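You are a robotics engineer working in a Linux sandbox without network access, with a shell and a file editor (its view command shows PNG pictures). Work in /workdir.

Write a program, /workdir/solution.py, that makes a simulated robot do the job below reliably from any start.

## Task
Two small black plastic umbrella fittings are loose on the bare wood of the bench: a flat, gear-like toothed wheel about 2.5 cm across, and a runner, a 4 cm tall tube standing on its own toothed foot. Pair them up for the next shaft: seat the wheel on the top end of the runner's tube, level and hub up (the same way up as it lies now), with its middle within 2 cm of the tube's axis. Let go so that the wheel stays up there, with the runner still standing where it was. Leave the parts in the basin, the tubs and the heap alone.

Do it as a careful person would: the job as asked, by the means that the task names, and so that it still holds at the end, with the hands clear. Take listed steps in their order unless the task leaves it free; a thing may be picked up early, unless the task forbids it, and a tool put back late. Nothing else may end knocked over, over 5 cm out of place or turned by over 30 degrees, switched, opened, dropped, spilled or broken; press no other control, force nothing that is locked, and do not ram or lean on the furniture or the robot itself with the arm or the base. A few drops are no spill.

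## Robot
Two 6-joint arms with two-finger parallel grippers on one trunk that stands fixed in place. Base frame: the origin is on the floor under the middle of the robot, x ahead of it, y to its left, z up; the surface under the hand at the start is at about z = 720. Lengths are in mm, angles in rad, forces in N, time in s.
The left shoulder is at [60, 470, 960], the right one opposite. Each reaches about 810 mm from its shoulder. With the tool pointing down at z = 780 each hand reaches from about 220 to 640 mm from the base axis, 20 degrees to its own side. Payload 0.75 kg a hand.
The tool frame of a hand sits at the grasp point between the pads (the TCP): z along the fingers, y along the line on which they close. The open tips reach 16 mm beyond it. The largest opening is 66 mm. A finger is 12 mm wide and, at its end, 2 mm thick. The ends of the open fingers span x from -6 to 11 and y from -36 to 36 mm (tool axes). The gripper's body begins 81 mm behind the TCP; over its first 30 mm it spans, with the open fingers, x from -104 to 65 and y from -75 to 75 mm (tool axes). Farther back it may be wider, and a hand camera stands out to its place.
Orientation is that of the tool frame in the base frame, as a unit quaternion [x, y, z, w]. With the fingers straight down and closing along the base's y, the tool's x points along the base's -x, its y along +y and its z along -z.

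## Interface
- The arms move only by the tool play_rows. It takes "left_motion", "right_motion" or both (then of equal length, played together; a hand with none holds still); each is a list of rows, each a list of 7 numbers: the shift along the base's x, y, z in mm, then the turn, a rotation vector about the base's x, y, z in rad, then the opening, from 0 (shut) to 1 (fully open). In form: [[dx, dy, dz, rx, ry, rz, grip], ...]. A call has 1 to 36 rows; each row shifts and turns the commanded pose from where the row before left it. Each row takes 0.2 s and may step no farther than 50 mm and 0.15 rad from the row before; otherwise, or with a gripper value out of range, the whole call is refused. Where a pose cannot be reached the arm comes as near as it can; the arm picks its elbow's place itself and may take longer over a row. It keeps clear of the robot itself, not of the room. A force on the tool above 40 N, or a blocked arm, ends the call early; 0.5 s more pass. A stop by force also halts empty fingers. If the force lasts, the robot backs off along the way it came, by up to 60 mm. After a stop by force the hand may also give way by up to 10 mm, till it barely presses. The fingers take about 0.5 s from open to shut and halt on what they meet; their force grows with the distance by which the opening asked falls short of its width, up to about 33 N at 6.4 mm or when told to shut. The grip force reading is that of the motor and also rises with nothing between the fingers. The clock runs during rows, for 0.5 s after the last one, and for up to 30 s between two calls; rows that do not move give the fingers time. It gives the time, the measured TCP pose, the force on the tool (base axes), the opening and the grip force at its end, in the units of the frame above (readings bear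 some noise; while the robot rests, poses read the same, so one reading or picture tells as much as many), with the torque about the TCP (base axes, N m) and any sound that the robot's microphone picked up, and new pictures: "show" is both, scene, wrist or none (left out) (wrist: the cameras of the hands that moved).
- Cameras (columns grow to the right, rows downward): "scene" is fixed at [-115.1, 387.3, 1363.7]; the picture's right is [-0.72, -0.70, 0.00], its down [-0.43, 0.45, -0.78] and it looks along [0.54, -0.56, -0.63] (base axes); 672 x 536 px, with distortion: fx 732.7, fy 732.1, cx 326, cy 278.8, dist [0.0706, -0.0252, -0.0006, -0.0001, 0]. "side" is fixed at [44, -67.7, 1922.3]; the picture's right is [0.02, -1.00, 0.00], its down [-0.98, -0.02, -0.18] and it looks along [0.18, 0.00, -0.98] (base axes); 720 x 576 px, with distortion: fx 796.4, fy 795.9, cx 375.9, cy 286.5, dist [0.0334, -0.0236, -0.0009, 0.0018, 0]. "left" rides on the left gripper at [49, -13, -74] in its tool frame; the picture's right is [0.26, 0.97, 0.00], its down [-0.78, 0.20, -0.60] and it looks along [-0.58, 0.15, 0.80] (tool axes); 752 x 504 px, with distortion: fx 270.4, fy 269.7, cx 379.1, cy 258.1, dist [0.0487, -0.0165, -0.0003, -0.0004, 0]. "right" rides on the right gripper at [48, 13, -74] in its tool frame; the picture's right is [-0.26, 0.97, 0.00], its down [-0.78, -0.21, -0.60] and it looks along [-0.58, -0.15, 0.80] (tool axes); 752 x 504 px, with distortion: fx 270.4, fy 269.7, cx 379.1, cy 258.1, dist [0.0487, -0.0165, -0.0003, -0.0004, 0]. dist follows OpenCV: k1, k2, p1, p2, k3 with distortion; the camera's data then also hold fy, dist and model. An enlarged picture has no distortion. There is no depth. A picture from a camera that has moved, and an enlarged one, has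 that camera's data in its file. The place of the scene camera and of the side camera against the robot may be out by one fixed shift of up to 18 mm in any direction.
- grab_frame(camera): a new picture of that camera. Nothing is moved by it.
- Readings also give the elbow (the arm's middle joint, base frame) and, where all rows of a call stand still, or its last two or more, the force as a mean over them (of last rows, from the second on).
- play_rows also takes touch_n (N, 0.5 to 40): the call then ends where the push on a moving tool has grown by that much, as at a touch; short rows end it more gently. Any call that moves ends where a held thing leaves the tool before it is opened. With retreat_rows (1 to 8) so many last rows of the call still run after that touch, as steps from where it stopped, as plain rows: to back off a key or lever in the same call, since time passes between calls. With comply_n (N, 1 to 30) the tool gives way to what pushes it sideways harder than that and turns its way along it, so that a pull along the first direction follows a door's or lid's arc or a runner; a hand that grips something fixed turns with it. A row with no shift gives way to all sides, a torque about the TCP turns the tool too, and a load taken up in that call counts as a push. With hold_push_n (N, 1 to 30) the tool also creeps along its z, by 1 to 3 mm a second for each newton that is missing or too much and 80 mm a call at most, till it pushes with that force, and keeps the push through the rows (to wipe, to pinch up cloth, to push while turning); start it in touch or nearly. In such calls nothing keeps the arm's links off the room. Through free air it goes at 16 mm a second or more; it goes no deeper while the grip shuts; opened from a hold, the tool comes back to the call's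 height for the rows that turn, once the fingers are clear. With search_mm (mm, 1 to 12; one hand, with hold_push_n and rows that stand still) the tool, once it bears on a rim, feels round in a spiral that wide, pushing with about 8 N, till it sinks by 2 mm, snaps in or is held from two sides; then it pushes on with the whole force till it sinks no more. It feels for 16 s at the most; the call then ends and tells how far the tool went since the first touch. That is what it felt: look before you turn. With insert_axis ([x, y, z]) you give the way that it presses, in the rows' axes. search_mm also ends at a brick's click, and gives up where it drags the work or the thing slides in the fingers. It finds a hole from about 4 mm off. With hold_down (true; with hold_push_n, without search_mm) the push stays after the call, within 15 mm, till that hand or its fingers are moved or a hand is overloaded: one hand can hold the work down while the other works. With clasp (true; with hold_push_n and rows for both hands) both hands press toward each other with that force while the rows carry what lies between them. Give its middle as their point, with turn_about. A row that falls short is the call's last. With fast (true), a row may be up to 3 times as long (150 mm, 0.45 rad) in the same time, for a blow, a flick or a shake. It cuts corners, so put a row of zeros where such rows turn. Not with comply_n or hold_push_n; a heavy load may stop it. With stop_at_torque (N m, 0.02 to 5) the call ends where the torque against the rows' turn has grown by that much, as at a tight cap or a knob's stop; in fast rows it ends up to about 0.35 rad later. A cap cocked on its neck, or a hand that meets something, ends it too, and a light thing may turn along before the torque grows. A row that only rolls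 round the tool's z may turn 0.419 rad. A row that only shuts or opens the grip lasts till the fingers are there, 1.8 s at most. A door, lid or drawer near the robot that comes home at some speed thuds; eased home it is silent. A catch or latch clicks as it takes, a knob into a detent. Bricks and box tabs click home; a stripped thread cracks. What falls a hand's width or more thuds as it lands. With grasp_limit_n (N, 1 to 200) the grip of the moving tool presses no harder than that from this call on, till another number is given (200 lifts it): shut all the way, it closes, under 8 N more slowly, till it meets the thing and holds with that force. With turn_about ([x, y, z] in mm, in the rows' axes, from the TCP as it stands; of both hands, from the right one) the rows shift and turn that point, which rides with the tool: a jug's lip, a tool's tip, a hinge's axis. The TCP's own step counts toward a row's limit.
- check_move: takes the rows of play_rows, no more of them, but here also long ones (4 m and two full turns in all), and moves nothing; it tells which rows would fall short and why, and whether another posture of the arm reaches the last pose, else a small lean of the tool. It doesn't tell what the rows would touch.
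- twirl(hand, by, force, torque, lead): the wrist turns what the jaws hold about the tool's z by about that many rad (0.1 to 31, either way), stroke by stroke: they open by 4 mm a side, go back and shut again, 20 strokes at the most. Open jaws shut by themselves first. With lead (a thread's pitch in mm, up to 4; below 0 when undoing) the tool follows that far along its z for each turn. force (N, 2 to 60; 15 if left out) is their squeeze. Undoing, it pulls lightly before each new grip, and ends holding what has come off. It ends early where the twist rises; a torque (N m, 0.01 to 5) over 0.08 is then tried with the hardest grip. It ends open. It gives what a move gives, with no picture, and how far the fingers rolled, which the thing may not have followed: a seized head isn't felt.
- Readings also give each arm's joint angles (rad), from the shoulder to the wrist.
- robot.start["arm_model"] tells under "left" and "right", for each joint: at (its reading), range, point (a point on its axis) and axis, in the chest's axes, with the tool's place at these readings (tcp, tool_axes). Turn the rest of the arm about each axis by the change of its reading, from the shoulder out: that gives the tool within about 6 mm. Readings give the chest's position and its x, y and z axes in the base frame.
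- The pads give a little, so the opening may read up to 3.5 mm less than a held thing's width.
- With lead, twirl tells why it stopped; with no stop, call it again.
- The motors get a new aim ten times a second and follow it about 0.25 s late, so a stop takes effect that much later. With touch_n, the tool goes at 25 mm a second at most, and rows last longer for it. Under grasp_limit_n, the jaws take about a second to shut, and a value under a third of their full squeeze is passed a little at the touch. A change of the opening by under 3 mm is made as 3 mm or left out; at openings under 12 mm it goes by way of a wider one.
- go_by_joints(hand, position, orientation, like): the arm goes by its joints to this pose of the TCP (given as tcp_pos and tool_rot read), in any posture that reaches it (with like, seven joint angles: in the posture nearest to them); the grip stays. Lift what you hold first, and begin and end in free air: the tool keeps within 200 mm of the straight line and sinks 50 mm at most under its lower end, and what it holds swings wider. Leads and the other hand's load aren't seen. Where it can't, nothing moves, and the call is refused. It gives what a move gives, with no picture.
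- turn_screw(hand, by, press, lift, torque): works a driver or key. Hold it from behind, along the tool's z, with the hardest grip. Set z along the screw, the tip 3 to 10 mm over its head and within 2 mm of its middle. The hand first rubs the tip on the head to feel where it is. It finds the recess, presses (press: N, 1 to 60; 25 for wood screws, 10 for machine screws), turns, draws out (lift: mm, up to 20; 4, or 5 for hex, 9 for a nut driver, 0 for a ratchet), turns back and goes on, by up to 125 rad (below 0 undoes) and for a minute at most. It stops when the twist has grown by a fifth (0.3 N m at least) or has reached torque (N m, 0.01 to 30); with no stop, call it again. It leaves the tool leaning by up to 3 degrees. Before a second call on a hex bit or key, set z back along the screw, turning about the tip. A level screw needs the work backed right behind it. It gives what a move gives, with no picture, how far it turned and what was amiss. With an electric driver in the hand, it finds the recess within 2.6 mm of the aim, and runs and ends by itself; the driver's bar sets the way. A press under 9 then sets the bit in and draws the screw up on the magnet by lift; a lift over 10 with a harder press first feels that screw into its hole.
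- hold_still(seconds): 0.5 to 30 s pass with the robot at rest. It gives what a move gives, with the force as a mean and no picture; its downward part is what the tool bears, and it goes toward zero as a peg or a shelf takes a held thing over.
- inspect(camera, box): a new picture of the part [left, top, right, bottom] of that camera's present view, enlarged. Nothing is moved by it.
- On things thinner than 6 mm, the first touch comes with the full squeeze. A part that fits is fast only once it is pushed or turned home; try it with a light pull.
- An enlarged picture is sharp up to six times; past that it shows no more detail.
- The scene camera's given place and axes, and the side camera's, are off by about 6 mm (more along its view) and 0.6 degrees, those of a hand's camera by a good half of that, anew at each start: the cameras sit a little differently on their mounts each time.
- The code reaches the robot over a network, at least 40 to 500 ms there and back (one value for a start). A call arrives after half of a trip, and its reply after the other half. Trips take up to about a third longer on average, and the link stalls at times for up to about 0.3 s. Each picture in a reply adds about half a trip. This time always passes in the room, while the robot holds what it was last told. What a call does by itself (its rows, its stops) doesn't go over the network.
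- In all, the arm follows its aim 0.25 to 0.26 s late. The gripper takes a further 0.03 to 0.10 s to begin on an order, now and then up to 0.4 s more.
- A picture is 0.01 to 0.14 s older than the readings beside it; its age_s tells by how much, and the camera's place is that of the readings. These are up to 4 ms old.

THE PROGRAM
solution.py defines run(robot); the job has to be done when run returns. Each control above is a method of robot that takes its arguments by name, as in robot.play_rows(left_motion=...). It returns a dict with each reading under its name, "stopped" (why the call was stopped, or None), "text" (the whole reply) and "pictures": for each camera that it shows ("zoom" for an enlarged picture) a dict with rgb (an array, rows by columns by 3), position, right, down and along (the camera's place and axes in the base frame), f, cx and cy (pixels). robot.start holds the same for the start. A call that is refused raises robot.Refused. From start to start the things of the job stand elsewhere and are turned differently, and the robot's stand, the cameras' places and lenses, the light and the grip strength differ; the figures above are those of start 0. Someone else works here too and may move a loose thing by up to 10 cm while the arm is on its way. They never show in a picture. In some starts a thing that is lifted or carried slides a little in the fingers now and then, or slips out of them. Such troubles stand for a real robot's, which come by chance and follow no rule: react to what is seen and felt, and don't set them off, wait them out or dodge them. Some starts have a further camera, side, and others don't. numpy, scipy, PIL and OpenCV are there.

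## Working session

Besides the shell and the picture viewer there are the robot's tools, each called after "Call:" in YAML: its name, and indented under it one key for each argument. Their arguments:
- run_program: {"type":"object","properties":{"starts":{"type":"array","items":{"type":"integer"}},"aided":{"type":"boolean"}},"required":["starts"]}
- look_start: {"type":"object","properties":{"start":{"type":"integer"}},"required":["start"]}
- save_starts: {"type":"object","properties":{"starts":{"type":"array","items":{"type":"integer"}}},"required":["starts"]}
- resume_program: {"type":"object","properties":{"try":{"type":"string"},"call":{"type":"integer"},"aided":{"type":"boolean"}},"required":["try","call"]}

Start 0 reads:
time_s: 0.0
left_tcp_pos: [386.7, 158.1, 952.3]
left_tool_rot: [0.0, 1.0, 0.004, -0.005]
left_ft_force: [0.5, 0.4, 0.3]
left_ft_torque: [-0.01, -0.08, -0.02]
left_gripper_width: 65.9
left_grasp_force: 0.1
left_joint angles: [0.761, 0.361, 0.0, 1.436, 0.002, 1.358, 0.759]
left_elbow: [177.1, 357.9, 1219.9]
right_tcp_pos: [363.5, -208.0, 1005.8]
right_tool_rot: [0.0, 1.0, -0.004, -0.003]
right_ft_force: [0.4, 0.1, 0.2]
right_ft_torque: [-0.02, 0.0, 0.03]
right_gripper_width: 65.9
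right_grasp_force: 0.0
right_joint angles: [0.714, 0.157, 0.0, 1.552, -0.002, 1.443, 0.712]
right_elbow: [140.1, -401.0, 1247.0]
chest position: [0.0, 0.2, 959.9]
chest axes: [[1.0, -0.0002, 0.0], [0.0002, 1.0, 0.0], [0.0, 0.0, 1.0]]
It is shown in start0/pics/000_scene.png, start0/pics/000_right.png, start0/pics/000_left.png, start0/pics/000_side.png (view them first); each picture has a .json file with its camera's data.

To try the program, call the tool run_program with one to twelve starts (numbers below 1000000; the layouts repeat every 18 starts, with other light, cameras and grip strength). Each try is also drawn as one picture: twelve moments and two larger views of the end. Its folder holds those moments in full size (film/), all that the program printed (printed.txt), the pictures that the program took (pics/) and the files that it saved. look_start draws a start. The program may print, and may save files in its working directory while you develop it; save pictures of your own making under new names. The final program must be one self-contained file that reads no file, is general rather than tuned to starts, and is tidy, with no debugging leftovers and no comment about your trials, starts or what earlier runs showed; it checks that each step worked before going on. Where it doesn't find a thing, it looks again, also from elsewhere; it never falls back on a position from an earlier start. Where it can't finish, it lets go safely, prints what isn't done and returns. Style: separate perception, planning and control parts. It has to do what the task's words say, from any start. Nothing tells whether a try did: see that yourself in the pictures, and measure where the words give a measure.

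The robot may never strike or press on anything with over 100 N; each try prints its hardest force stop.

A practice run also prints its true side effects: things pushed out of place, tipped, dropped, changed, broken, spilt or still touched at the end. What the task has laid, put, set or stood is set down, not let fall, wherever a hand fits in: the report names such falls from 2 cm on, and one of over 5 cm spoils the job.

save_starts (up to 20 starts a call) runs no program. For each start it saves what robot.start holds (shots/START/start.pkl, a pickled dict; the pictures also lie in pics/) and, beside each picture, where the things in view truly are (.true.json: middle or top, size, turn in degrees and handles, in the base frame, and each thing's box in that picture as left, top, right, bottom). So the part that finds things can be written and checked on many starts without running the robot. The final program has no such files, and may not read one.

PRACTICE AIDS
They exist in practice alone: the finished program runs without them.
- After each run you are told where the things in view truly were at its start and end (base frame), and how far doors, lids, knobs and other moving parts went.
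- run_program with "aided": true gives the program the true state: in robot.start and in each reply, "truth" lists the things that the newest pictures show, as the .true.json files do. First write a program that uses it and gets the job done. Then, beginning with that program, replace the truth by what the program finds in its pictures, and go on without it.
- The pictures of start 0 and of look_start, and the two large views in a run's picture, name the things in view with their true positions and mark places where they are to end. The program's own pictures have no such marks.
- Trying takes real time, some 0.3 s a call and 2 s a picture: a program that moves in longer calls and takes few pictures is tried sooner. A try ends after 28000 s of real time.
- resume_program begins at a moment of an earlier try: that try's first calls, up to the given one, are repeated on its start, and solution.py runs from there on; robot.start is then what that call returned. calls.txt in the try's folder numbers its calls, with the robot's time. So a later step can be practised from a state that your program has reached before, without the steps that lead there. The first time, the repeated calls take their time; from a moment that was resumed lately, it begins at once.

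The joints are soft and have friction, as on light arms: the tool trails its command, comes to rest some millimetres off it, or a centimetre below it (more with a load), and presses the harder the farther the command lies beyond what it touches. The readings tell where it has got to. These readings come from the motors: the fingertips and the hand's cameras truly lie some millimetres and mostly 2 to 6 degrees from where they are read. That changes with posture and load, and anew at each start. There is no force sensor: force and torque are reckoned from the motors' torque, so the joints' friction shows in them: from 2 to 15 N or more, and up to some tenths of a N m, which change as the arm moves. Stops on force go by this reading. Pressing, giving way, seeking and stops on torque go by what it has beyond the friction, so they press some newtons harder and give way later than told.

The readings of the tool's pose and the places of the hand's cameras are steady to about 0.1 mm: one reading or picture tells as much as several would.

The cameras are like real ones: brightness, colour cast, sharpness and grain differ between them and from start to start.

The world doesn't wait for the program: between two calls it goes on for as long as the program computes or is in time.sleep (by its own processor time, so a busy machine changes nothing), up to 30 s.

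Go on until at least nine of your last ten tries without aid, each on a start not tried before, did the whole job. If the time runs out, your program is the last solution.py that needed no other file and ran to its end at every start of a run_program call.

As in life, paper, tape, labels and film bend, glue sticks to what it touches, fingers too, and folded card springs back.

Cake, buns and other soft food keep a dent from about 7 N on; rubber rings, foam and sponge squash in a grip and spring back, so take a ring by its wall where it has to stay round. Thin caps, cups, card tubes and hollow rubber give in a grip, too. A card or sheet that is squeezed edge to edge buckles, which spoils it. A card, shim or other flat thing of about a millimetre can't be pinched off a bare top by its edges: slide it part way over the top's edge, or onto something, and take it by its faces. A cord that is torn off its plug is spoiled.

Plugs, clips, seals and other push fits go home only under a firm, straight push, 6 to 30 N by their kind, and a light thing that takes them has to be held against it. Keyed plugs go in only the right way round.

```bash
cd /workdir; ls -laR . | head -50; for f in start0/pics/*.json; do echo $f; cat $f; echo; done; nproc; python3 -c "import cv2, scipy, numpy; print(cv2.__version__, scipy.__version__, numpy.__version__)"
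```

```text
.:
total 16
drwxr-xr-x  4 agent agent 4096 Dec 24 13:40 .
drwxr-xr-x 22 root  root  4096 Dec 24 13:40 ..
drwxr-xr-x  2 agent agent 4096 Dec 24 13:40 pics
drwxr-xr-x  3 agent agent 4096 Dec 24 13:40 start0

./pics:
total 8
drwxr-xr-x 2 agent agent 4096 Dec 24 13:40 .
drwxr-xr-x 4 agent agent 4096 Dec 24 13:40 ..

./start0:
total 12
drwxr-xr-x 3 agent agent 4096 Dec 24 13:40 .
drwxr-xr-x 4 agent agent 4096 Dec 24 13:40 ..
drwxr-xr-x 2 agent agent 4096 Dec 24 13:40 pics

./start0/pics:
total 2004
drwxr-xr-x 2 agent agent   4096 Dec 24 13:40 .
drwxr-xr-x 3 agent agent   4096 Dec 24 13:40 ..
-rw-r--r-- 1 agent agent    275 Jan  1  1970 000_left.json
-rw-r--r-- 1 agent agent 465968 Jan  1  1970 000_left.png
-rw-r--r-- 1 agent agent    278 Jan  1  1970 000_right.json
-rw-r--r-- 1 agent agent 482422 Jan  1  1970 000_right.png
-rw-r--r-- 1 agent agent    277 Jan  1  1970 000_scene.json
-rw-r--r-- 1 agent agent 490588 Jan  1  1970 000_scene.png
-rw-r--r-- 1 agent agent    274 Jan  1  1970 000_side.json
-rw-r--r-- 1 agent agent 581948 Jan  1  1970 000_side.png
start0/pics/000_left.json
{"position": [338.5, 146.6, 1027.2], "right": [-0.2558, 0.9666, 0.0122], "down": [0.782, 0.1994, 0.5905], "along": [0.5683, 0.1606, -0.8069], "f": 270.4, "cx": 379.1, "cy": 258.1, "fy": 269.7, "dist": [0.0487, -0.0165, -0.0003, -0.0004, 0], "model": "radial", "age_s": 0.087}
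start0/pics/000_right.json
{"position": [315.3, -194.8, 1079.3], "right": [0.2548, 0.967, -0.0085], "down": [0.7795, -0.2002, 0.5934], "along": [0.5721, -0.1579, -0.8048], "f": 270.4, "cx": 379.1, "cy": 258.1, "fy": 269.7, "dist": [0.0487, -0.0165, -0.0003, -0.0004, 0], "model": "radial", "age_s": 0.071}
start0/pics/000_scene.json
{"position": [-115.1, 387.3, 1363.7], "right": [-0.7188, -0.6952, 0.0], "down": [-0.4347, 0.4495, -0.7804], "along": [0.5425, -0.561, -0.6253], "f": 732.7, "cx": 326.0, "cy": 278.8, "fy": 732.1, "dist": [0.0706, -0.0252, -0.0006, -0.0001, 0], "model": "radial", "age_s": 0.088}
start0/pics/000_side.json
{"position": [44.0, -67.7, 1922.3], "right": [0.0249, -0.9997, 0.0], "down": [-0.9828, -0.0245, -0.1829], "along": [0.1828, 0.0046, -0.9831], "f": 796.4, "cx": 375.9, "cy": 286.5, "fy": 795.9, "dist": [0.0334, -0.0236, -0.0009, 0.0018, 0], "model": "radial", "age_s": 0.091}
2
4.12.0 1.16.1 2.3.5
```

View /workdir/start0/pics/000_scene.png

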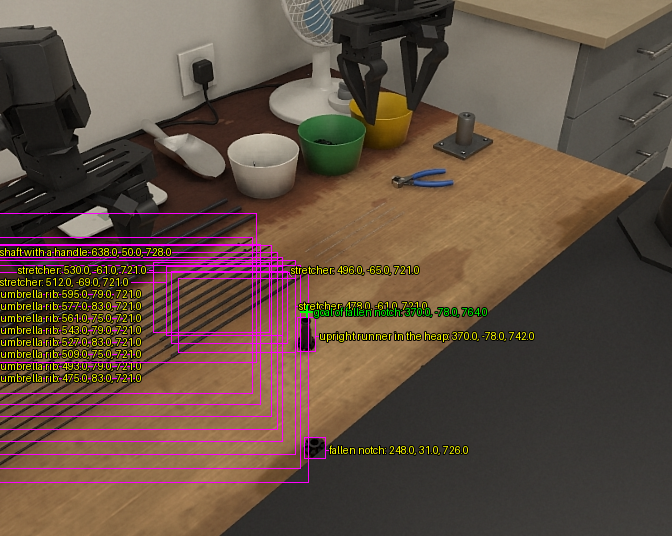

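View /workdir/start0/pics/000_right.png

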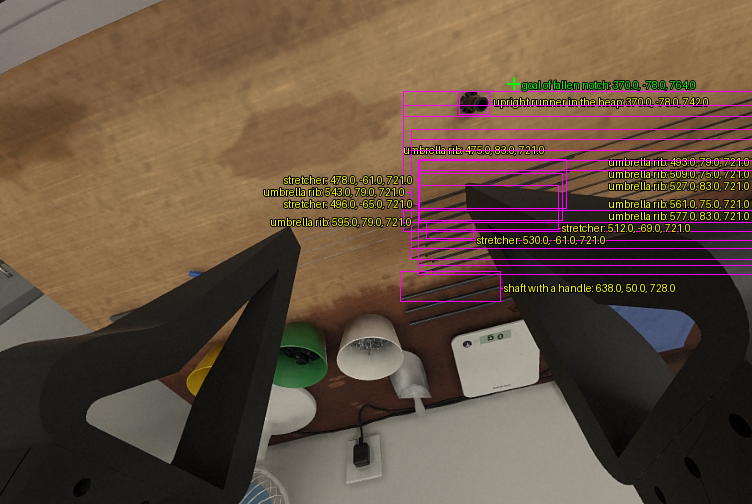

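View /workdir/start0/pics/000_left.png

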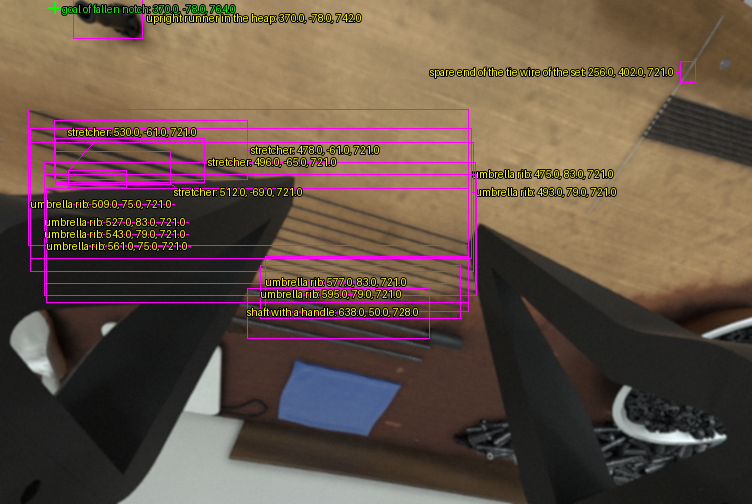

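View /workdir/start0/pics/000_side.png

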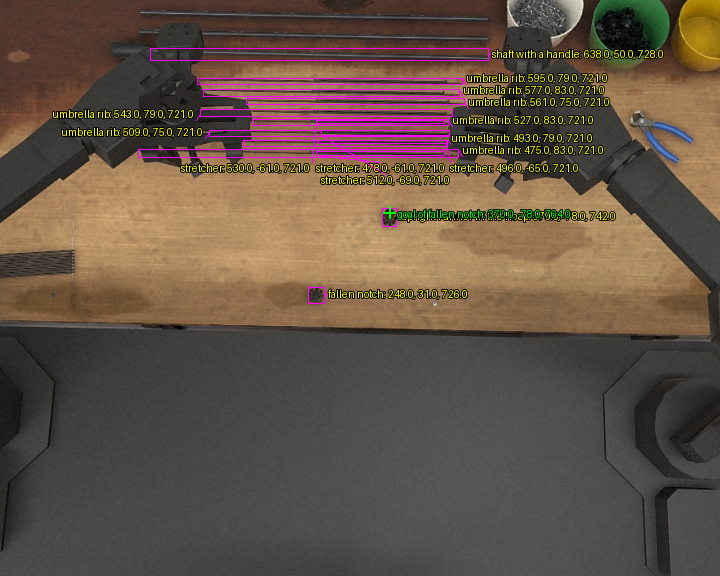

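Call:
save_starts:
  starts: [0,1,2,3,4,5,6,7,8,9,10,11,12,13,14,15,16,17]

```text
shots/0: start.pkl, pics/000_scene.true.json, pics/000_right.true.json, pics/000_left.true.json, pics/000_side.true.json
shots/1: start.pkl, pics/000_scene.true.json, pics/000_right.true.json, pics/000_left.true.json, pics/000_side.true.json
shots/2: start.pkl, pics/000_scene.true.json, pics/000_right.true.json, pics/000_left.true.json, pics/000_side.true.json
shots/3: start.pkl, pics/000_scene.true.json, pics/000_right.true.json, pics/000_left.true.json, pics/000_side.true.json
shots/4: start.pkl, pics/000_scene.true.json, pics/000_right.true.json, pics/000_left.true.json, pics/000_side.true.json
shots/5: start.pkl, pics/000_scene.true.json, pics/000_right.true.json, pics/000_left.true.json, pics/000_side.true.json
shots/6: start.pkl, pics/000_scene.true.json, pics/000_right.true.json, pics/000_left.true.json, pics/000_side.true.json
shots/7: start.pkl, pics/000_scene.true.json, pics/000_right.true.json, pics/000_left.true.json, pics/000_side.true.json
shots/8: start.pkl, pics/000_scene.true.json, pics/000_right.true.json, pics/000_left.true.json, pics/000_side.true.json
shots/9: start.pkl, pics/000_scene.true.json, pics/000_right.true.json, pics/000_left.true.json, pics/000_side.true.json
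shots/10: start.pkl, pics/000_scene.true.json, pics/000_right.true.json, pics/000_left.true.json, pics/000_side.true.json
shots/11: start.pkl, pics/000_scene.true.json, pics/000_right.true.json, pics/000_left.true.json, pics/000_side.true.json
shots/12: start.pkl, pics/000_scene.true.json, pics/000_right.true.json, pics/000_left.true.json, pics/000_side.true.json
shots/13: start.pkl, pics/000_scene.true.json, pics/000_right.true.json, pics/000_left.true.json, pics/000_side.true.json
shots/14: start.pkl, pics/000_scene.true.json, pics/000_right.true.json, pics/000_left.true.json, pics/000_side.true.json
shots/15: start.pkl, pics/000_scene.true.json, pics/000_right.true.json, pics/000_left.true.json, pics/000_side.true.json
shots/16: start.pkl, pics/000_scene.true.json, pics/000_right.true.json, pics/000_left.true.json, pics/000_side.true.json
shots/17: start.pkl, pics/000_scene.true.json, pics/000_right.true.json, pics/000_left.true.json, pics/000_side.true.json
```

```bash
cd /workdir; ls shots/0 shots/0/pics; cat shots/0/pics/000_scene.true.json | head -c 3000; echo; python3 -c "
import pickle
s=pickle.load(open('shots/0/start.pkl','rb'))
for k,v in s.items():
    if k=='pictures':
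        for c,p in v.items(): print(c,{a:(b.shape if hasattr(b,'shape') and a=='rgb' else b) for a,b in p.items()})
    else: print(k,v)
"
```

```text
shots/0:
pics
start.pkl

shots/0/pics:
000_left.json
000_left.png
000_left.true.json
000_right.json
000_right.png
000_right.true.json
000_scene.json
000_scene.png
000_scene.true.json
000_side.json
000_side.png
000_side.true.json
{"time_s": 0.0, "things": [{"name": "fallen notch", "centre": [248.0, 31.0, 726.0], "size": [24.0, 24.0, 13.0], "yaw": 15.0, "tilt": 0, "foot_top_z": [720.0, 733.0], "box": [304, 437, 325, 458]}, {"name": "upright runner in the heap", "centre": [370.0, -78.0, 742.0], "size": [22.0, 22.0, 44.0], "yaw": 119.0, "tilt": 0, "foot_top_z": [720.0, 763.0], "box": [297, 317, 315, 351]}, {"name": "umbrella rib", "centre": [475.0, 83.0, 721.0], "size": [537.0, 4.0, 3.0], "yaw": -90.0, "tilt": 0, "foot_top_z": [720.0, 723.0], "box": [-27, 272, 308, 482]}, {"name": "umbrella rib", "centre": [493.0, 79.0, 721.0], "size": [537.0, 4.0, 3.0], "yaw": -90.0, "tilt": 0, "foot_top_z": [720.0, 723.0], "box": [-27, 265, 300, 468]}, {"name": "umbrella rib", "centre": [509.0, 75.0, 721.0], "size": [537.0, 4.0, 3.0], "yaw": -90.0, "tilt": 0, "foot_top_z": [720.0, 723.0], "box": [-27, 260, 295, 454]}, {"name": "umbrella rib", "centre": [527.0, 83.0, 721.0], "size": [537.0, 4.0, 3.0], "yaw": -90.0, "tilt": 0, "foot_top_z": [720.0, 723.0], "box": [-27, 257, 282, 441]}, {"name": "umbrella rib", "centre": [543.0, 79.0, 721.0], "size": [537.0, 4.0, 3.0], "yaw": -90.0, "tilt": 0, "foot_top_z": [720.0, 723.0], "box": [-27, 252, 277, 429]}, {"name": "umbrella rib", "centre": [561.0, 75.0, 721.0], "size": [537.0, 4.0, 3.0], "yaw": -90.0, "tilt": 0, "foot_top_z": [720.0, 723.0], "box": [-26, 245, 271, 416]}, {"name": "umbrella rib",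 "centre": [577.0, 83.0, 721.0], "size": [537.0, 4.0, 3.0], "yaw": -90.0, "tilt": 0, "foot_top_z": [720.0, 723.0], "box": [-26, 244, 260, 404]}, {"name": "umbrella rib", "centre": [595.0, 79.0, 721.0], "size": [537.0, 4.0, 3.0], "yaw": -90.0, "tilt": 0, "foot_top_z": [720.0, 723.0], "box": [-26, 237, 252, 393]}, {"name": "stretcher", "centre": [478.0, -61.0, 721.0], "moves": "turns", "axis": [0.0, 0.0, 1.0], "pivot": [478.0, 45.0, 721.0], "now": 0.0, "shut_open": [0.0, 165.0], "box": [178, 278, 295, 352]}, {"name": "stretcher", "centre": [496.0, -65.0, 721.0], "moves": "turns", "axis": [0.0, 0.0, 1.0], "pivot": [496.0, 41.0, 721.0], "now": 0.0, "shut_open": [0.0, 165.0], "box": [171, 271, 287, 343]}, {"name": "stretcher", "centre": [512.0, -69.0, 721.0], "moves": "turns", "axis": [0.0, 0.0, 1.0], "pivot": [512.0, 37.0, 721.0], "now": 0.0, "shut_open": [0.0, 165.0], "box": [166, 266, 282, 335]}, {"name": "stretcher", "centre": [530.0, -61.0, 721.0], "moves": "turns", "axis": [0.0, 0.0, 1.0], "pivot": [530.0, 45.0, 721.0], "now": 0.0, "shut_open": [0.0, 165.0], "box": [153, 262, 269, 332]}, {"name": "shaft with a handle", "centre": [638.0, 50.0, 728.0], "size": [8.0, 8.0, 560.0], "yaw": -177.0, "tilt": 89, "foot_top_z": [719.0, 737.0], "box": [-26, 213, 256, 362]}, {"name": "spare end of the tie wire of the set", "centre": [256.0, 402.0, 721.0], "size": [17.0, 1.0, 1.0], "yaw": -175.0, "tilt": 1, "foot_top_z": [721.0, 722.0]}]}
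stopped None
text time_s: 0.0
left_tcp_pos: [386.7, 158.1, 952.3]
left_tool_rot: [0.0, 1.0, 0.004, -0.005]
left_ft_force: [0.5, 0.4, 0.3]
left_ft_torque: [-0.01, -0.08, -0.02]
left_gripper_width: 65.9
left_grasp_force: 0.1
left_joint angles: [0.761, 0.361, 0.0, 1.436, 0.002, 1.358, 0.759]
left_elbow: [177.1, 357.9, 1219.9]
right_tcp_pos: [363.5, -208.0, 1005.8]
right_tool_rot: [0.0, 1.0, -0.004, -0.003]
right_ft_force: [0.4, 0.1, 0.2]
right_ft_torque: [-0.02, 0.0, 0.03]
right_gripper_width: 65.9
right_grasp_force: 0.0
right_joint angles: [0.714, 0.157, 0.0, 1.552, -0.002, 1.443, 0.712]
right_elbow: [140.1, -401.0, 1247.0]
chest position: [0.0, 0.2, 959.9]
chest axes: [[1.0, -0.0002, 0.0], [0.0002, 1.0, 0.0], [0.0, 0.0, 1.0]]
time_s 0.0
left_tcp_pos [386.7, 158.1, 952.3]
left_tool_rot [0.0, 1.0, 0.004, -0.005]
left_ft_force [0.5, 0.4, 0.3]
left_ft_torque [-0.01, -0.08, -0.02]
left_gripper_width 65.9
left_grasp_force 0.1
left_joint angles [0.761, 0.361, 0.0, 1.436, 0.002, 1.358, 0.759]
left_elbow [177.1, 357.9, 1219.9]
right_tcp_pos [363.5, -208.0, 1005.8]
right_tool_rot [0.0, 1.0, -0.004, -0.003]
right_ft_force [0.4, 0.1, 0.2]
right_ft_torque [-0.02, 0.0, 0.03]
right_gripper_width 65.9
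right_grasp_force 0.0
right_joint angles [0.714, 0.157, 0.0, 1.552, -0.002, 1.443, 0.712]
right_elbow [140.1, -401.0, 1247.0]
chest position [0.0, 0.2, 959.9]
chest axes [[1.0, -0.0002, 0.0], [0.0002, 1.0, 0.0], [0.0, 0.0, 1.0]]
scene {'position': array([-115.1,  387.3, 1363.7]), 'right': array([-0.7188, -0.6952,  0.    ]), 'down': array([-0.4347,  0.4495, -0.7804]), 'along': array([ 0.5425, -0.561 , -0.6253]), 'f': 732.7, 'cx': 326.0, 'cy': 278.8, 'fy': 732.1, 'dist': array([ 0.0706, -0.0252, -0.0006, -0.0001,  0.    ]), 'model': 'radial', 'age_s': 0.088, 'rgb': (536, 672, 3)}
right {'position': array([ 315.3, -194.8, 1079.3]), 'right': array([ 0.2548,  0.967 , -0.0085]), 'down': array([ 0.7795, -0.2002,  0.5934]), 'along': array([ 0.5721, -0.1579, -0.8048]), 'f': 270.4, 'cx': 379.1, 'cy': 258.1, 'fy': 269.7, 'dist': array([ 0.0487, -0.0165, -0.0003, -0.0004,  0.    ]), 'model': 'radial', 'age_s': 0.071, 'rgb': (504, 752, 3)}
left {'position': array([ 338.5,  146.6, 1027.2]), 'right': array([-0.2558,  0.9666,  0.0122]), 'down': array([0.782 , 0.1994, 0.5905]), 'along': array([ 0.5683,  0.1606, -0.8069]), 'f': 270.4, 'cx': 379.1, 'cy': 258.1, 'fy': 269.7, 'dist': array([ 0.0487, -0.0165, -0.0003, -0.0004,  0.    ]), 'model': 'radial', 'age_s': 0.087, 'rgb': (504, 752, 3)}
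side {'position': array([  44. ,  -67.7, 1922.3]), 'right': array([ 0.0249, -0.9997,  0.    ]), 'down': array([-0.9828, -0.0245, -0.1829]), 'along': array([ 0.1828,  0.0046, -0.9831]), 'f': 796.4, 'cx': 375.9, 'cy': 286.5, 'fy': 795.9, 'dist': array([ 0.0334, -0.0236, -0.0009,  0.0018,  0.    ]), 'model': 'radial', 'age_s': 0.091, 'rgb': (576, 720, 3)}
arm_model {'left': {'at': [0.76166, 0.36181, 0.0, 1.43588, 0.0014, 1.35839, 0.75992], 'range': [[-3.05433, 3.05433], [-1.81514, 1.22173], [0.0, 0.0], [0.03491, 3.10669], [-3.05433, 3.05433], [-1.8326, 2.19911], [-3.05433, 3.05433]], 'point': [[60.0, 470.0, -48.1], [60.0, 470.0, 0.0], [60.0, 470.0, 0.0], [177.1, 358.3, 259.5], [318.2, 223.8, 214.5], [388.7, 156.6, 192.0], [387.5, 157.5, 87.3]], 'axis': [[0.0, 0.0, -1.0], [0.6901, 0.7237, 0.0], [0.0, 0.0, 0.0], [0.6901, 0.7237, 0.0], [-0.7052, 0.6724, 0.2249], [0.6899, 0.7239, -0.0013], [0.0114, -0.009, 0.9999]], 'slides': [False, False, False, False, False, False, False], 'tcp': [386.5, 158.4, -7.7], 'tool_axes': [[-0.9999, 0.0006, 0.0106], [0.0007, 1.0, 0.009], [-0.0106, 0.009, -0.9999]]}, 'right': {'at': [0.71314, 0.15778, 0.0, 1.5516, -0.00175, 1.44269, 0.71192], 'range': [[-3.05433, 3.05433], [-1.81514, 1.22173], [0.0, 0.0], [0.03491, 3.10669], [-3.05433, 3.05433], [-1.8326, 2.19911], [-3.05433, 3.05433]], 'point': [[60.0, -470.0, -48.0], [60.0, -470.0, 0.0], [60.0, -470.0, 0.0], [140.1, -400.7, 286.9], [289.9, -271.1, 259.3], [364.8, -206.3, 245.5], [364.1, -207.2, 140.8]], 'axis': [[0.0, 0.0, 1.0], [-0.6542, 0.7563, 0.0], [0.0, 0.0, 0.0], [-0.6542, 0.7563, 0.0], [0.7491, 0.6479, -0.138], [-0.6544, 0.7562, -0.0017], [-0.0067, -0.0081, -0.9999]], 'slides': [False, False, False, False, False, False, False], 'tcp': [363.6, -207.9, 45.8], 'tool_axes': [[-1.0, -0.0006, 0.0059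], [-0.0007, 1.0, -0.0081], [-0.0059, -0.0081, -1.0]]}}
```

```bash
cd /workdir; python3 -c "
import pickle,json,glob
for i in range(18):
    s=pickle.load(open(f'shots/{i}/start.pkl','rb'))
    d={}
    for f in glob.glob(f'shots/{i}/pics/*.true.json'):
        t=json.load(open(f))
        t=t if isinstance(t,list) else t.get('things',t)
        for o in t:
            if 'notch' in o['name'] or 'runner' in o['name']:
                d.setdefault(o['name'],[o,[]])[1].append(f.split('_')[-1].split('.')[0])
    print(i,list(s['pictures']),s['left_tcp_pos'],s['right_tcp_pos'],s['pictures']['scene']['position'])
    for k,v in d.items(): print('    ',v)
"
```

```text
0 ['scene', 'right', 'left', 'side'] [386.7, 158.1, 952.3] [363.5, -208.0, 1005.8] [-115.1  387.3 1363.7]
     [{'name': 'fallen notch', 'centre': [248.0, 31.0, 726.0], 'size': [24.0, 24.0, 13.0], 'yaw': 15.0, 'tilt': 0, 'foot_top_z': [720.0, 733.0], 'box': [308, 287, 324, 303]}, ['side', 'scene', 'right', 'left']]
     [{'name': 'upright runner in the heap', 'centre': [370.0, -78.0, 742.0], 'size': [22.0, 22.0, 44.0], 'yaw': 119.0, 'tilt': 0, 'foot_top_z': [720.0, 763.0], 'box': [382, 208, 396, 226]}, ['side', 'scene', 'right', 'left']]
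1 ['scene', 'right', 'left', 'side'] [399.0, 387.5, 998.2] [353.6, -11.0, 958.4] [ 792.1  216.8 1325.6]
     [{'name': 'fallen notch', 'centre': [309.0, 212.0, 726.0], 'size': [24.0, 24.0, 13.0], 'yaw': -18.0, 'tilt': 0, 'foot_top_z': [720.0, 733.0], 'box': [332, 253, 353, 275]}, ['side', 'scene', 'right', 'left']]
     [{'name': 'upright runner in the heap', 'centre': [364.0, 74.0, 742.0], 'size': [22.0, 22.0, 44.0], 'yaw': 75.0, 'tilt': 0, 'foot_top_z': [720.0, 763.0], 'box': [463, 218, 484, 244]}, ['side', 'scene', 'right', 'left']]
2 ['scene', 'right', 'left', 'side'] [339.9, 98.3, 1005.8] [483.5, -255.3, 928.2] [ 834.5  152.7 1249.8]
     [{'name': 'fallen notch', 'centre': [454.0, 1.0, 726.0], 'size': [24.0, 24.0, 13.0], 'yaw': 168.0, 'tilt': 0, 'foot_top_z': [720.0, 733.0], 'box': [299, 246, 322, 270]}, ['side', 'scene', 'right', 'left']]
     [{'name': 'upright runner in the heap', 'centre': [488.0, -56.0, 742.0], 'size': [22.0, 22.0, 44.0], 'yaw': 125.0, 'tilt': 0, 'foot_top_z': [720.0, 763.0], 'box': [349, 199, 371, 230]}, ['side', 'scene', 'right', 'left']]
3 ['scene', 'right', 'left', 'side'] [397.2, 272.7, 929.5] [404.6, -104.5, 945.8] [ 824.5 -220.6 1204.2]
     [{'name': 'fallen notch', 'centre': [344.0, 147.0, 726.0], 'size': [24.0, 24.0, 13.0], 'yaw': 114.0, 'tilt': 0, 'foot_top_z': [720.0, 733.0], 'box': [325, 377, 347, 399]}, ['side', 'scene', 'right', 'left']]
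     [{'name': 'upright runner in the heap', 'centre': [501.0, 2.0, 742.0], 'size': [22.0, 22.0, 44.0], 'yaw': 28.0, 'tilt': 0, 'foot_top_z': [720.0, 763.0], 'box': [374, 207, 393, 238]}, ['side', 'scene', 'right', 'left']]
4 ['scene', 'right', 'left', 'side'] [379.0, 176.9, 968.5] [360.0, -212.8, 960.5] [ 806.7  -11.8 1334.5]
     [{'name': 'fallen notch', 'centre': [489.0, 29.0, 726.0], 'size': [24.0, 24.0, 13.0], 'yaw': 110.0, 'tilt': 0, 'foot_top_z': [720.0, 733.0], 'box': [346, 189, 368, 212]}, ['side', 'scene', 'right', 'left']]
     [{'name': 'upright runner in the heap', 'centre': [455.0, -68.0, 742.0], 'size': [22.0, 22.0, 44.0], 'yaw': 115.0, 'tilt': 0, 'foot_top_z': [720.0, 763.0], 'box': [427, 240, 450, 269]}, ['side', 'scene', 'right', 'left']]
5 ['scene', 'right', 'left', 'side'] [412.6, 64.4, 934.4] [422.5, -286.7, 929.8] [ 704.  -126.9 1397.5]
     [{'name': 'fallen notch', 'centre': [434.0, 4.0, 726.0], 'size': [24.0, 24.0, 13.0], 'yaw': -102.0, 'tilt': 0, 'foot_top_z': [720.0, 733.0], 'box': [234, 323, 259, 347]}, ['side', 'scene', 'right', 'left']]
     [{'name': 'upright runner in the heap', 'centre': [392.0, -170.0, 742.0], 'size': [22.0, 22.0, 44.0], 'yaw': 122.0, 'tilt': 0, 'foot_top_z': [720.0, 763.0], 'box': [391, 235, 413, 269]}, ['side', 'scene', 'right', 'left']]
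6 ['scene', 'right', 'left', 'side'] [450.4, 249.5, 925.1] [398.6, -122.2, 910.9] [ 746.8  212.3 1360.6]
     [{'name': 'fallen notch', 'centre': [456.0, 98.0, 726.0], 'size': [24.0, 24.0, 13.0], 'yaw': -104.0, 'tilt': 0, 'foot_top_z': [720.0, 733.0], 'box': [329, 226, 352, 250]}, ['side', 'scene', 'right', 'left']]
     [{'name': 'upright runner in the heap', 'centre': [472.0, 37.0, 742.0], 'size': [22.0, 22.0, 44.0], 'yaw': 146.0, 'tilt': 0, 'foot_top_z': [720.0, 763.0], 'box': [390, 204, 413, 235]}, ['side', 'scene', 'right', 'left']]
7 ['scene', 'right', 'left', 'side'] [345.9, 74.6, 966.1] [481.1, -336.4, 977.8] [  -3.1 -418.4 1488.5]
     [{'name': 'fallen notch', 'centre': [338.0, 82.0, 726.0], 'size': [24.0, 24.0, 13.0], 'yaw': -60.0, 'tilt': 0, 'foot_top_z': [720.0, 733.0], 'box': [260, 320, 276, 335]}, ['side', 'scene', 'right', 'left']]
     [{'name': 'upright runner in the heap', 'centre': [411.0, -251.0, 742.0], 'size': [22.0, 22.0, 44.0], 'yaw': -64.0, 'tilt': 0, 'foot_top_z': [720.0, 763.0], 'box': [443, 202, 457, 221]}, ['side', 'scene', 'right', 'left']]
8 ['scene', 'right', 'left', 'side'] [334.7, 116.7, 1011.5] [326.1, -137.7, 992.7] [ 738.3  -62.8 1306.2]
     [{'name': 'fallen notch', 'centre': [404.0, 48.0, 726.0], 'size': [24.0, 24.0, 13.0], 'yaw': -80.0, 'tilt': 0, 'foot_top_z': [720.0, 733.0], 'box': [371, 248, 393, 271]}, ['side', 'scene', 'right', 'left']]
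     [{'name': 'upright runner in the heap', 'centre': [351.0, -42.0, 742.0], 'size': [22.0, 22.0, 44.0], 'yaw': 74.0, 'tilt': 0, 'foot_top_z': [720.0, 763.0], 'box': [421, 317, 444, 350]}, ['side', 'scene', 'right', 'left']]
9 ['scene', 'right', 'left', 'side'] [416.5, 190.9, 942.5] [375.4, -183.1, 947.6] [ 441.6 -551.2 1305. ]
     [{'name': 'fallen notch', 'centre': [526.0, 190.0, 726.0], 'size': [24.0, 24.0, 13.0], 'yaw': -74.0, 'tilt': 0, 'foot_top_z': [720.0, 733.0], 'box': [552, 403, 578, 428]}, ['side', 'scene', 'right', 'left']]
     [{'name': 'upright runner in the heap', 'centre': [553.0, -185.0, 742.0], 'size': [22.0, 22.0, 44.0], 'yaw': 164.0, 'tilt': 0, 'foot_top_z': [720.0, 763.0], 'box': [178, 469, 206, 493]}, ['side', 'scene', 'right', 'left']]
10 ['scene', 'right', 'left', 'side'] [465.2, 347.4, 986.1] [349.0, -59.3, 964.2] [ -84.1  443.8 1433.7]
     [{'name': 'fallen notch', 'centre': [338.0, 159.0, 726.0], 'size': [24.0, 24.0, 13.0], 'yaw': -178.0, 'tilt': 0, 'foot_top_z': [720.0, 733.0], 'box': [344, 266, 360, 281]}, ['side', 'scene', 'right', 'left']]
     [{'name': 'upright runner in the heap', 'centre': [336.0, -41.0, 742.0], 'size': [22.0, 22.0, 44.0], 'yaw': -137.0, 'tilt': 0, 'foot_top_z': [720.0, 763.0], 'box': [474, 253, 489, 271]}, ['side', 'scene', 'right', 'left']]
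11 ['scene', 'right', 'left', 'side'] [426.9, 363.8, 957.5] [352.3, -26.1, 969.4] [-174.4  427.1 1416.9]
     [{'name': 'fallen notch', 'centre': [340.0, 178.0, 726.0], 'size': [24.0, 24.0, 13.0], 'yaw': -34.0, 'tilt': 0, 'foot_top_z': [720.0, 733.0], 'box': [392, 261, 407, 276]}, ['side', 'scene', 'right', 'left']]
     [{'name': 'upright runner in the heap', 'centre': [283.0, -29.0, 742.0], 'size': [22.0, 22.0, 44.0], 'yaw': 43.0, 'tilt': 0, 'foot_top_z': [720.0, 763.0], 'box': [453, 376, 469, 396]}, ['side', 'scene', 'right', 'left']]
12 ['scene', 'right', 'left', 'side'] [396.0, 134.7, 958.3] [407.7, -203.5, 924.0] [ 701.9  299.9 1355.6]
     [{'name': 'fallen notch', 'centre': [424.0, 80.0, 726.0], 'size': [24.0, 24.0, 13.0], 'yaw': 111.0, 'tilt': 0, 'foot_top_z': [720.0, 733.0], 'box': [472, 318, 489, 335]}, ['side', 'scene', 'right', 'left']]
     [{'name': 'upright runner in the heap', 'centre': [499.0, -180.0, 742.0], 'size': [22.0, 22.0, 44.0], 'yaw': 51.0, 'tilt': 0, 'foot_top_z': [720.0, 763.0], 'box': [334, 445, 350, 461]}, ['side', 'scene', 'right', 'left']]
13 ['scene', 'right', 'left', 'side'] [362.0, 208.6, 978.4] [400.0, -120.2, 916.5] [ 742.4 -362.5 1261.2]
     [{'name': 'fallen notch', 'centre': [504.0, 130.0, 726.0], 'size': [24.0, 24.0, 13.0], 'yaw': -120.0, 'tilt': 0, 'foot_top_z': [720.0, 733.0], 'box': [204, 223, 226, 245]}, ['side', 'scene', 'right', 'left']]
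     [{'name': 'upright runner in the heap', 'centre': [376.0, -115.0, 742.0], 'size': [22.0, 22.0, 44.0], 'yaw': -4.0, 'tilt': 0, 'foot_top_z': [720.0, 763.0], 'box': [457, 243, 478, 271]}, ['side', 'scene', 'right', 'left']]
14 ['scene', 'right', 'left', 'side'] [370.8, 192.9, 942.0] [334.7, -114.7, 1003.7] [ 879.7  458.4 1597.6]
     [{'name': 'fallen notch', 'centre': [473.0, 83.0, 726.0], 'size': [24.0, 24.0, 13.0], 'yaw': 155.0, 'tilt': 0, 'foot_top_z': [720.0, 733.0], 'box': [255, 236, 278, 259]}, ['side', 'scene', 'right', 'left']]
     [{'name': 'upright runner in the heap', 'centre': [366.0, 46.0, 742.0], 'size': [22.0, 22.0, 44.0], 'yaw': 124.0, 'tilt': 0, 'foot_top_z': [720.0, 763.0], 'box': [316, 307, 337, 338]}, ['side', 'scene', 'right', 'left']]
15 ['scene', 'right', 'left', 'side'] [288.8, -13.9, 882.2] [444.8, -377.9, 905.7] [ 768.7 -535.  1228.4]
     [{'name': 'fallen notch', 'centre': [304.0, -101.0, 726.0], 'size': [24.0, 24.0, 13.0], 'yaw': 64.0, 'tilt': 0, 'foot_top_z': [720.0, 733.0], 'box': [301, 300, 324, 322]}, ['side', 'scene', 'right', 'left']]
     [{'name': 'upright runner in the heap', 'centre': [338.0, -154.0, 742.0], 'size': [22.0, 22.0, 44.0], 'yaw': 139.0, 'tilt': 0, 'foot_top_z': [720.0, 763.0], 'box': [351, 261, 372, 292]}, ['side', 'scene', 'right', 'left']]
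16 ['scene', 'right', 'left', 'side'] [404.9, 103.5, 933.3] [381.0, -304.1, 967.7] [  22.7 -375.9 1420.3]
     [{'name': 'fallen notch', 'centre': [372.0, -25.0, 726.0], 'size': [24.0, 24.0, 13.0], 'yaw': -59.0, 'tilt': 0, 'foot_top_z': [720.0, 733.0], 'box': [400, 365, 417, 382]}, ['side', 'scene', 'right', 'left']]
     [{'name': 'upright runner in the heap', 'centre': [503.0, -149.0, 742.0], 'size': [22.0, 22.0, 44.0], 'yaw': 97.0, 'tilt': 0, 'foot_top_z': [720.0, 763.0], 'box': [277, 397, 294, 418]}, ['side', 'scene', 'right', 'left']]
17 ['scene', 'right', 'left', 'side'] [400.7, 119.2, 969.6] [349.4, -229.1, 993.1] [ -14.9  370.7 1360. ]
     [{'name': 'fallen notch', 'centre': [283.0, 33.0, 726.0], 'size': [24.0, 24.0, 13.0], 'yaw': -89.0, 'tilt': 0, 'foot_top_z': [720.0, 733.0], 'box': [337, 292, 353, 308]}, ['side', 'scene', 'right', 'left']]
     [{'name': 'upright runner in the heap', 'centre': [402.0, -157.0, 742.0], 'size': [22.0, 22.0, 44.0], 'yaw': -5.0, 'tilt': 0, 'foot_top_z': [720.0, 763.0], 'box': [430, 177, 446, 198]}, ['side', 'scene', 'right', 'left']]
```

```bash
cd /workdir; mkdir -p dev; python3 -c "
import pickle,numpy as np,cv2
for cam in ['scene','side','left','right']:
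  for part in range(3):
    ims=[]
    for i in range(part*6,part*6+6):
        s=pickle.load(open(f'shots/{i}/start.pkl','rb'))
        im=s['pictures'][cam]['rgb'][:,:,::-1].copy()
        cv2.putText(im,str(i),(10,30),0,1,(0,255,255),2)
        ims.append(cv2.resize(im,(672,int(672*im.shape[0]/im.shape[1]))))
    h=min(i.shape[0] for i in ims); ims=[i[:h] for i in ims]
    cv2.imwrite(f'dev/m_{cam}_{part}.png',np.vstack([np.hstack(ims[:3]),np.hstack(ims[3:])]))
"
```

```text
(no output)
```

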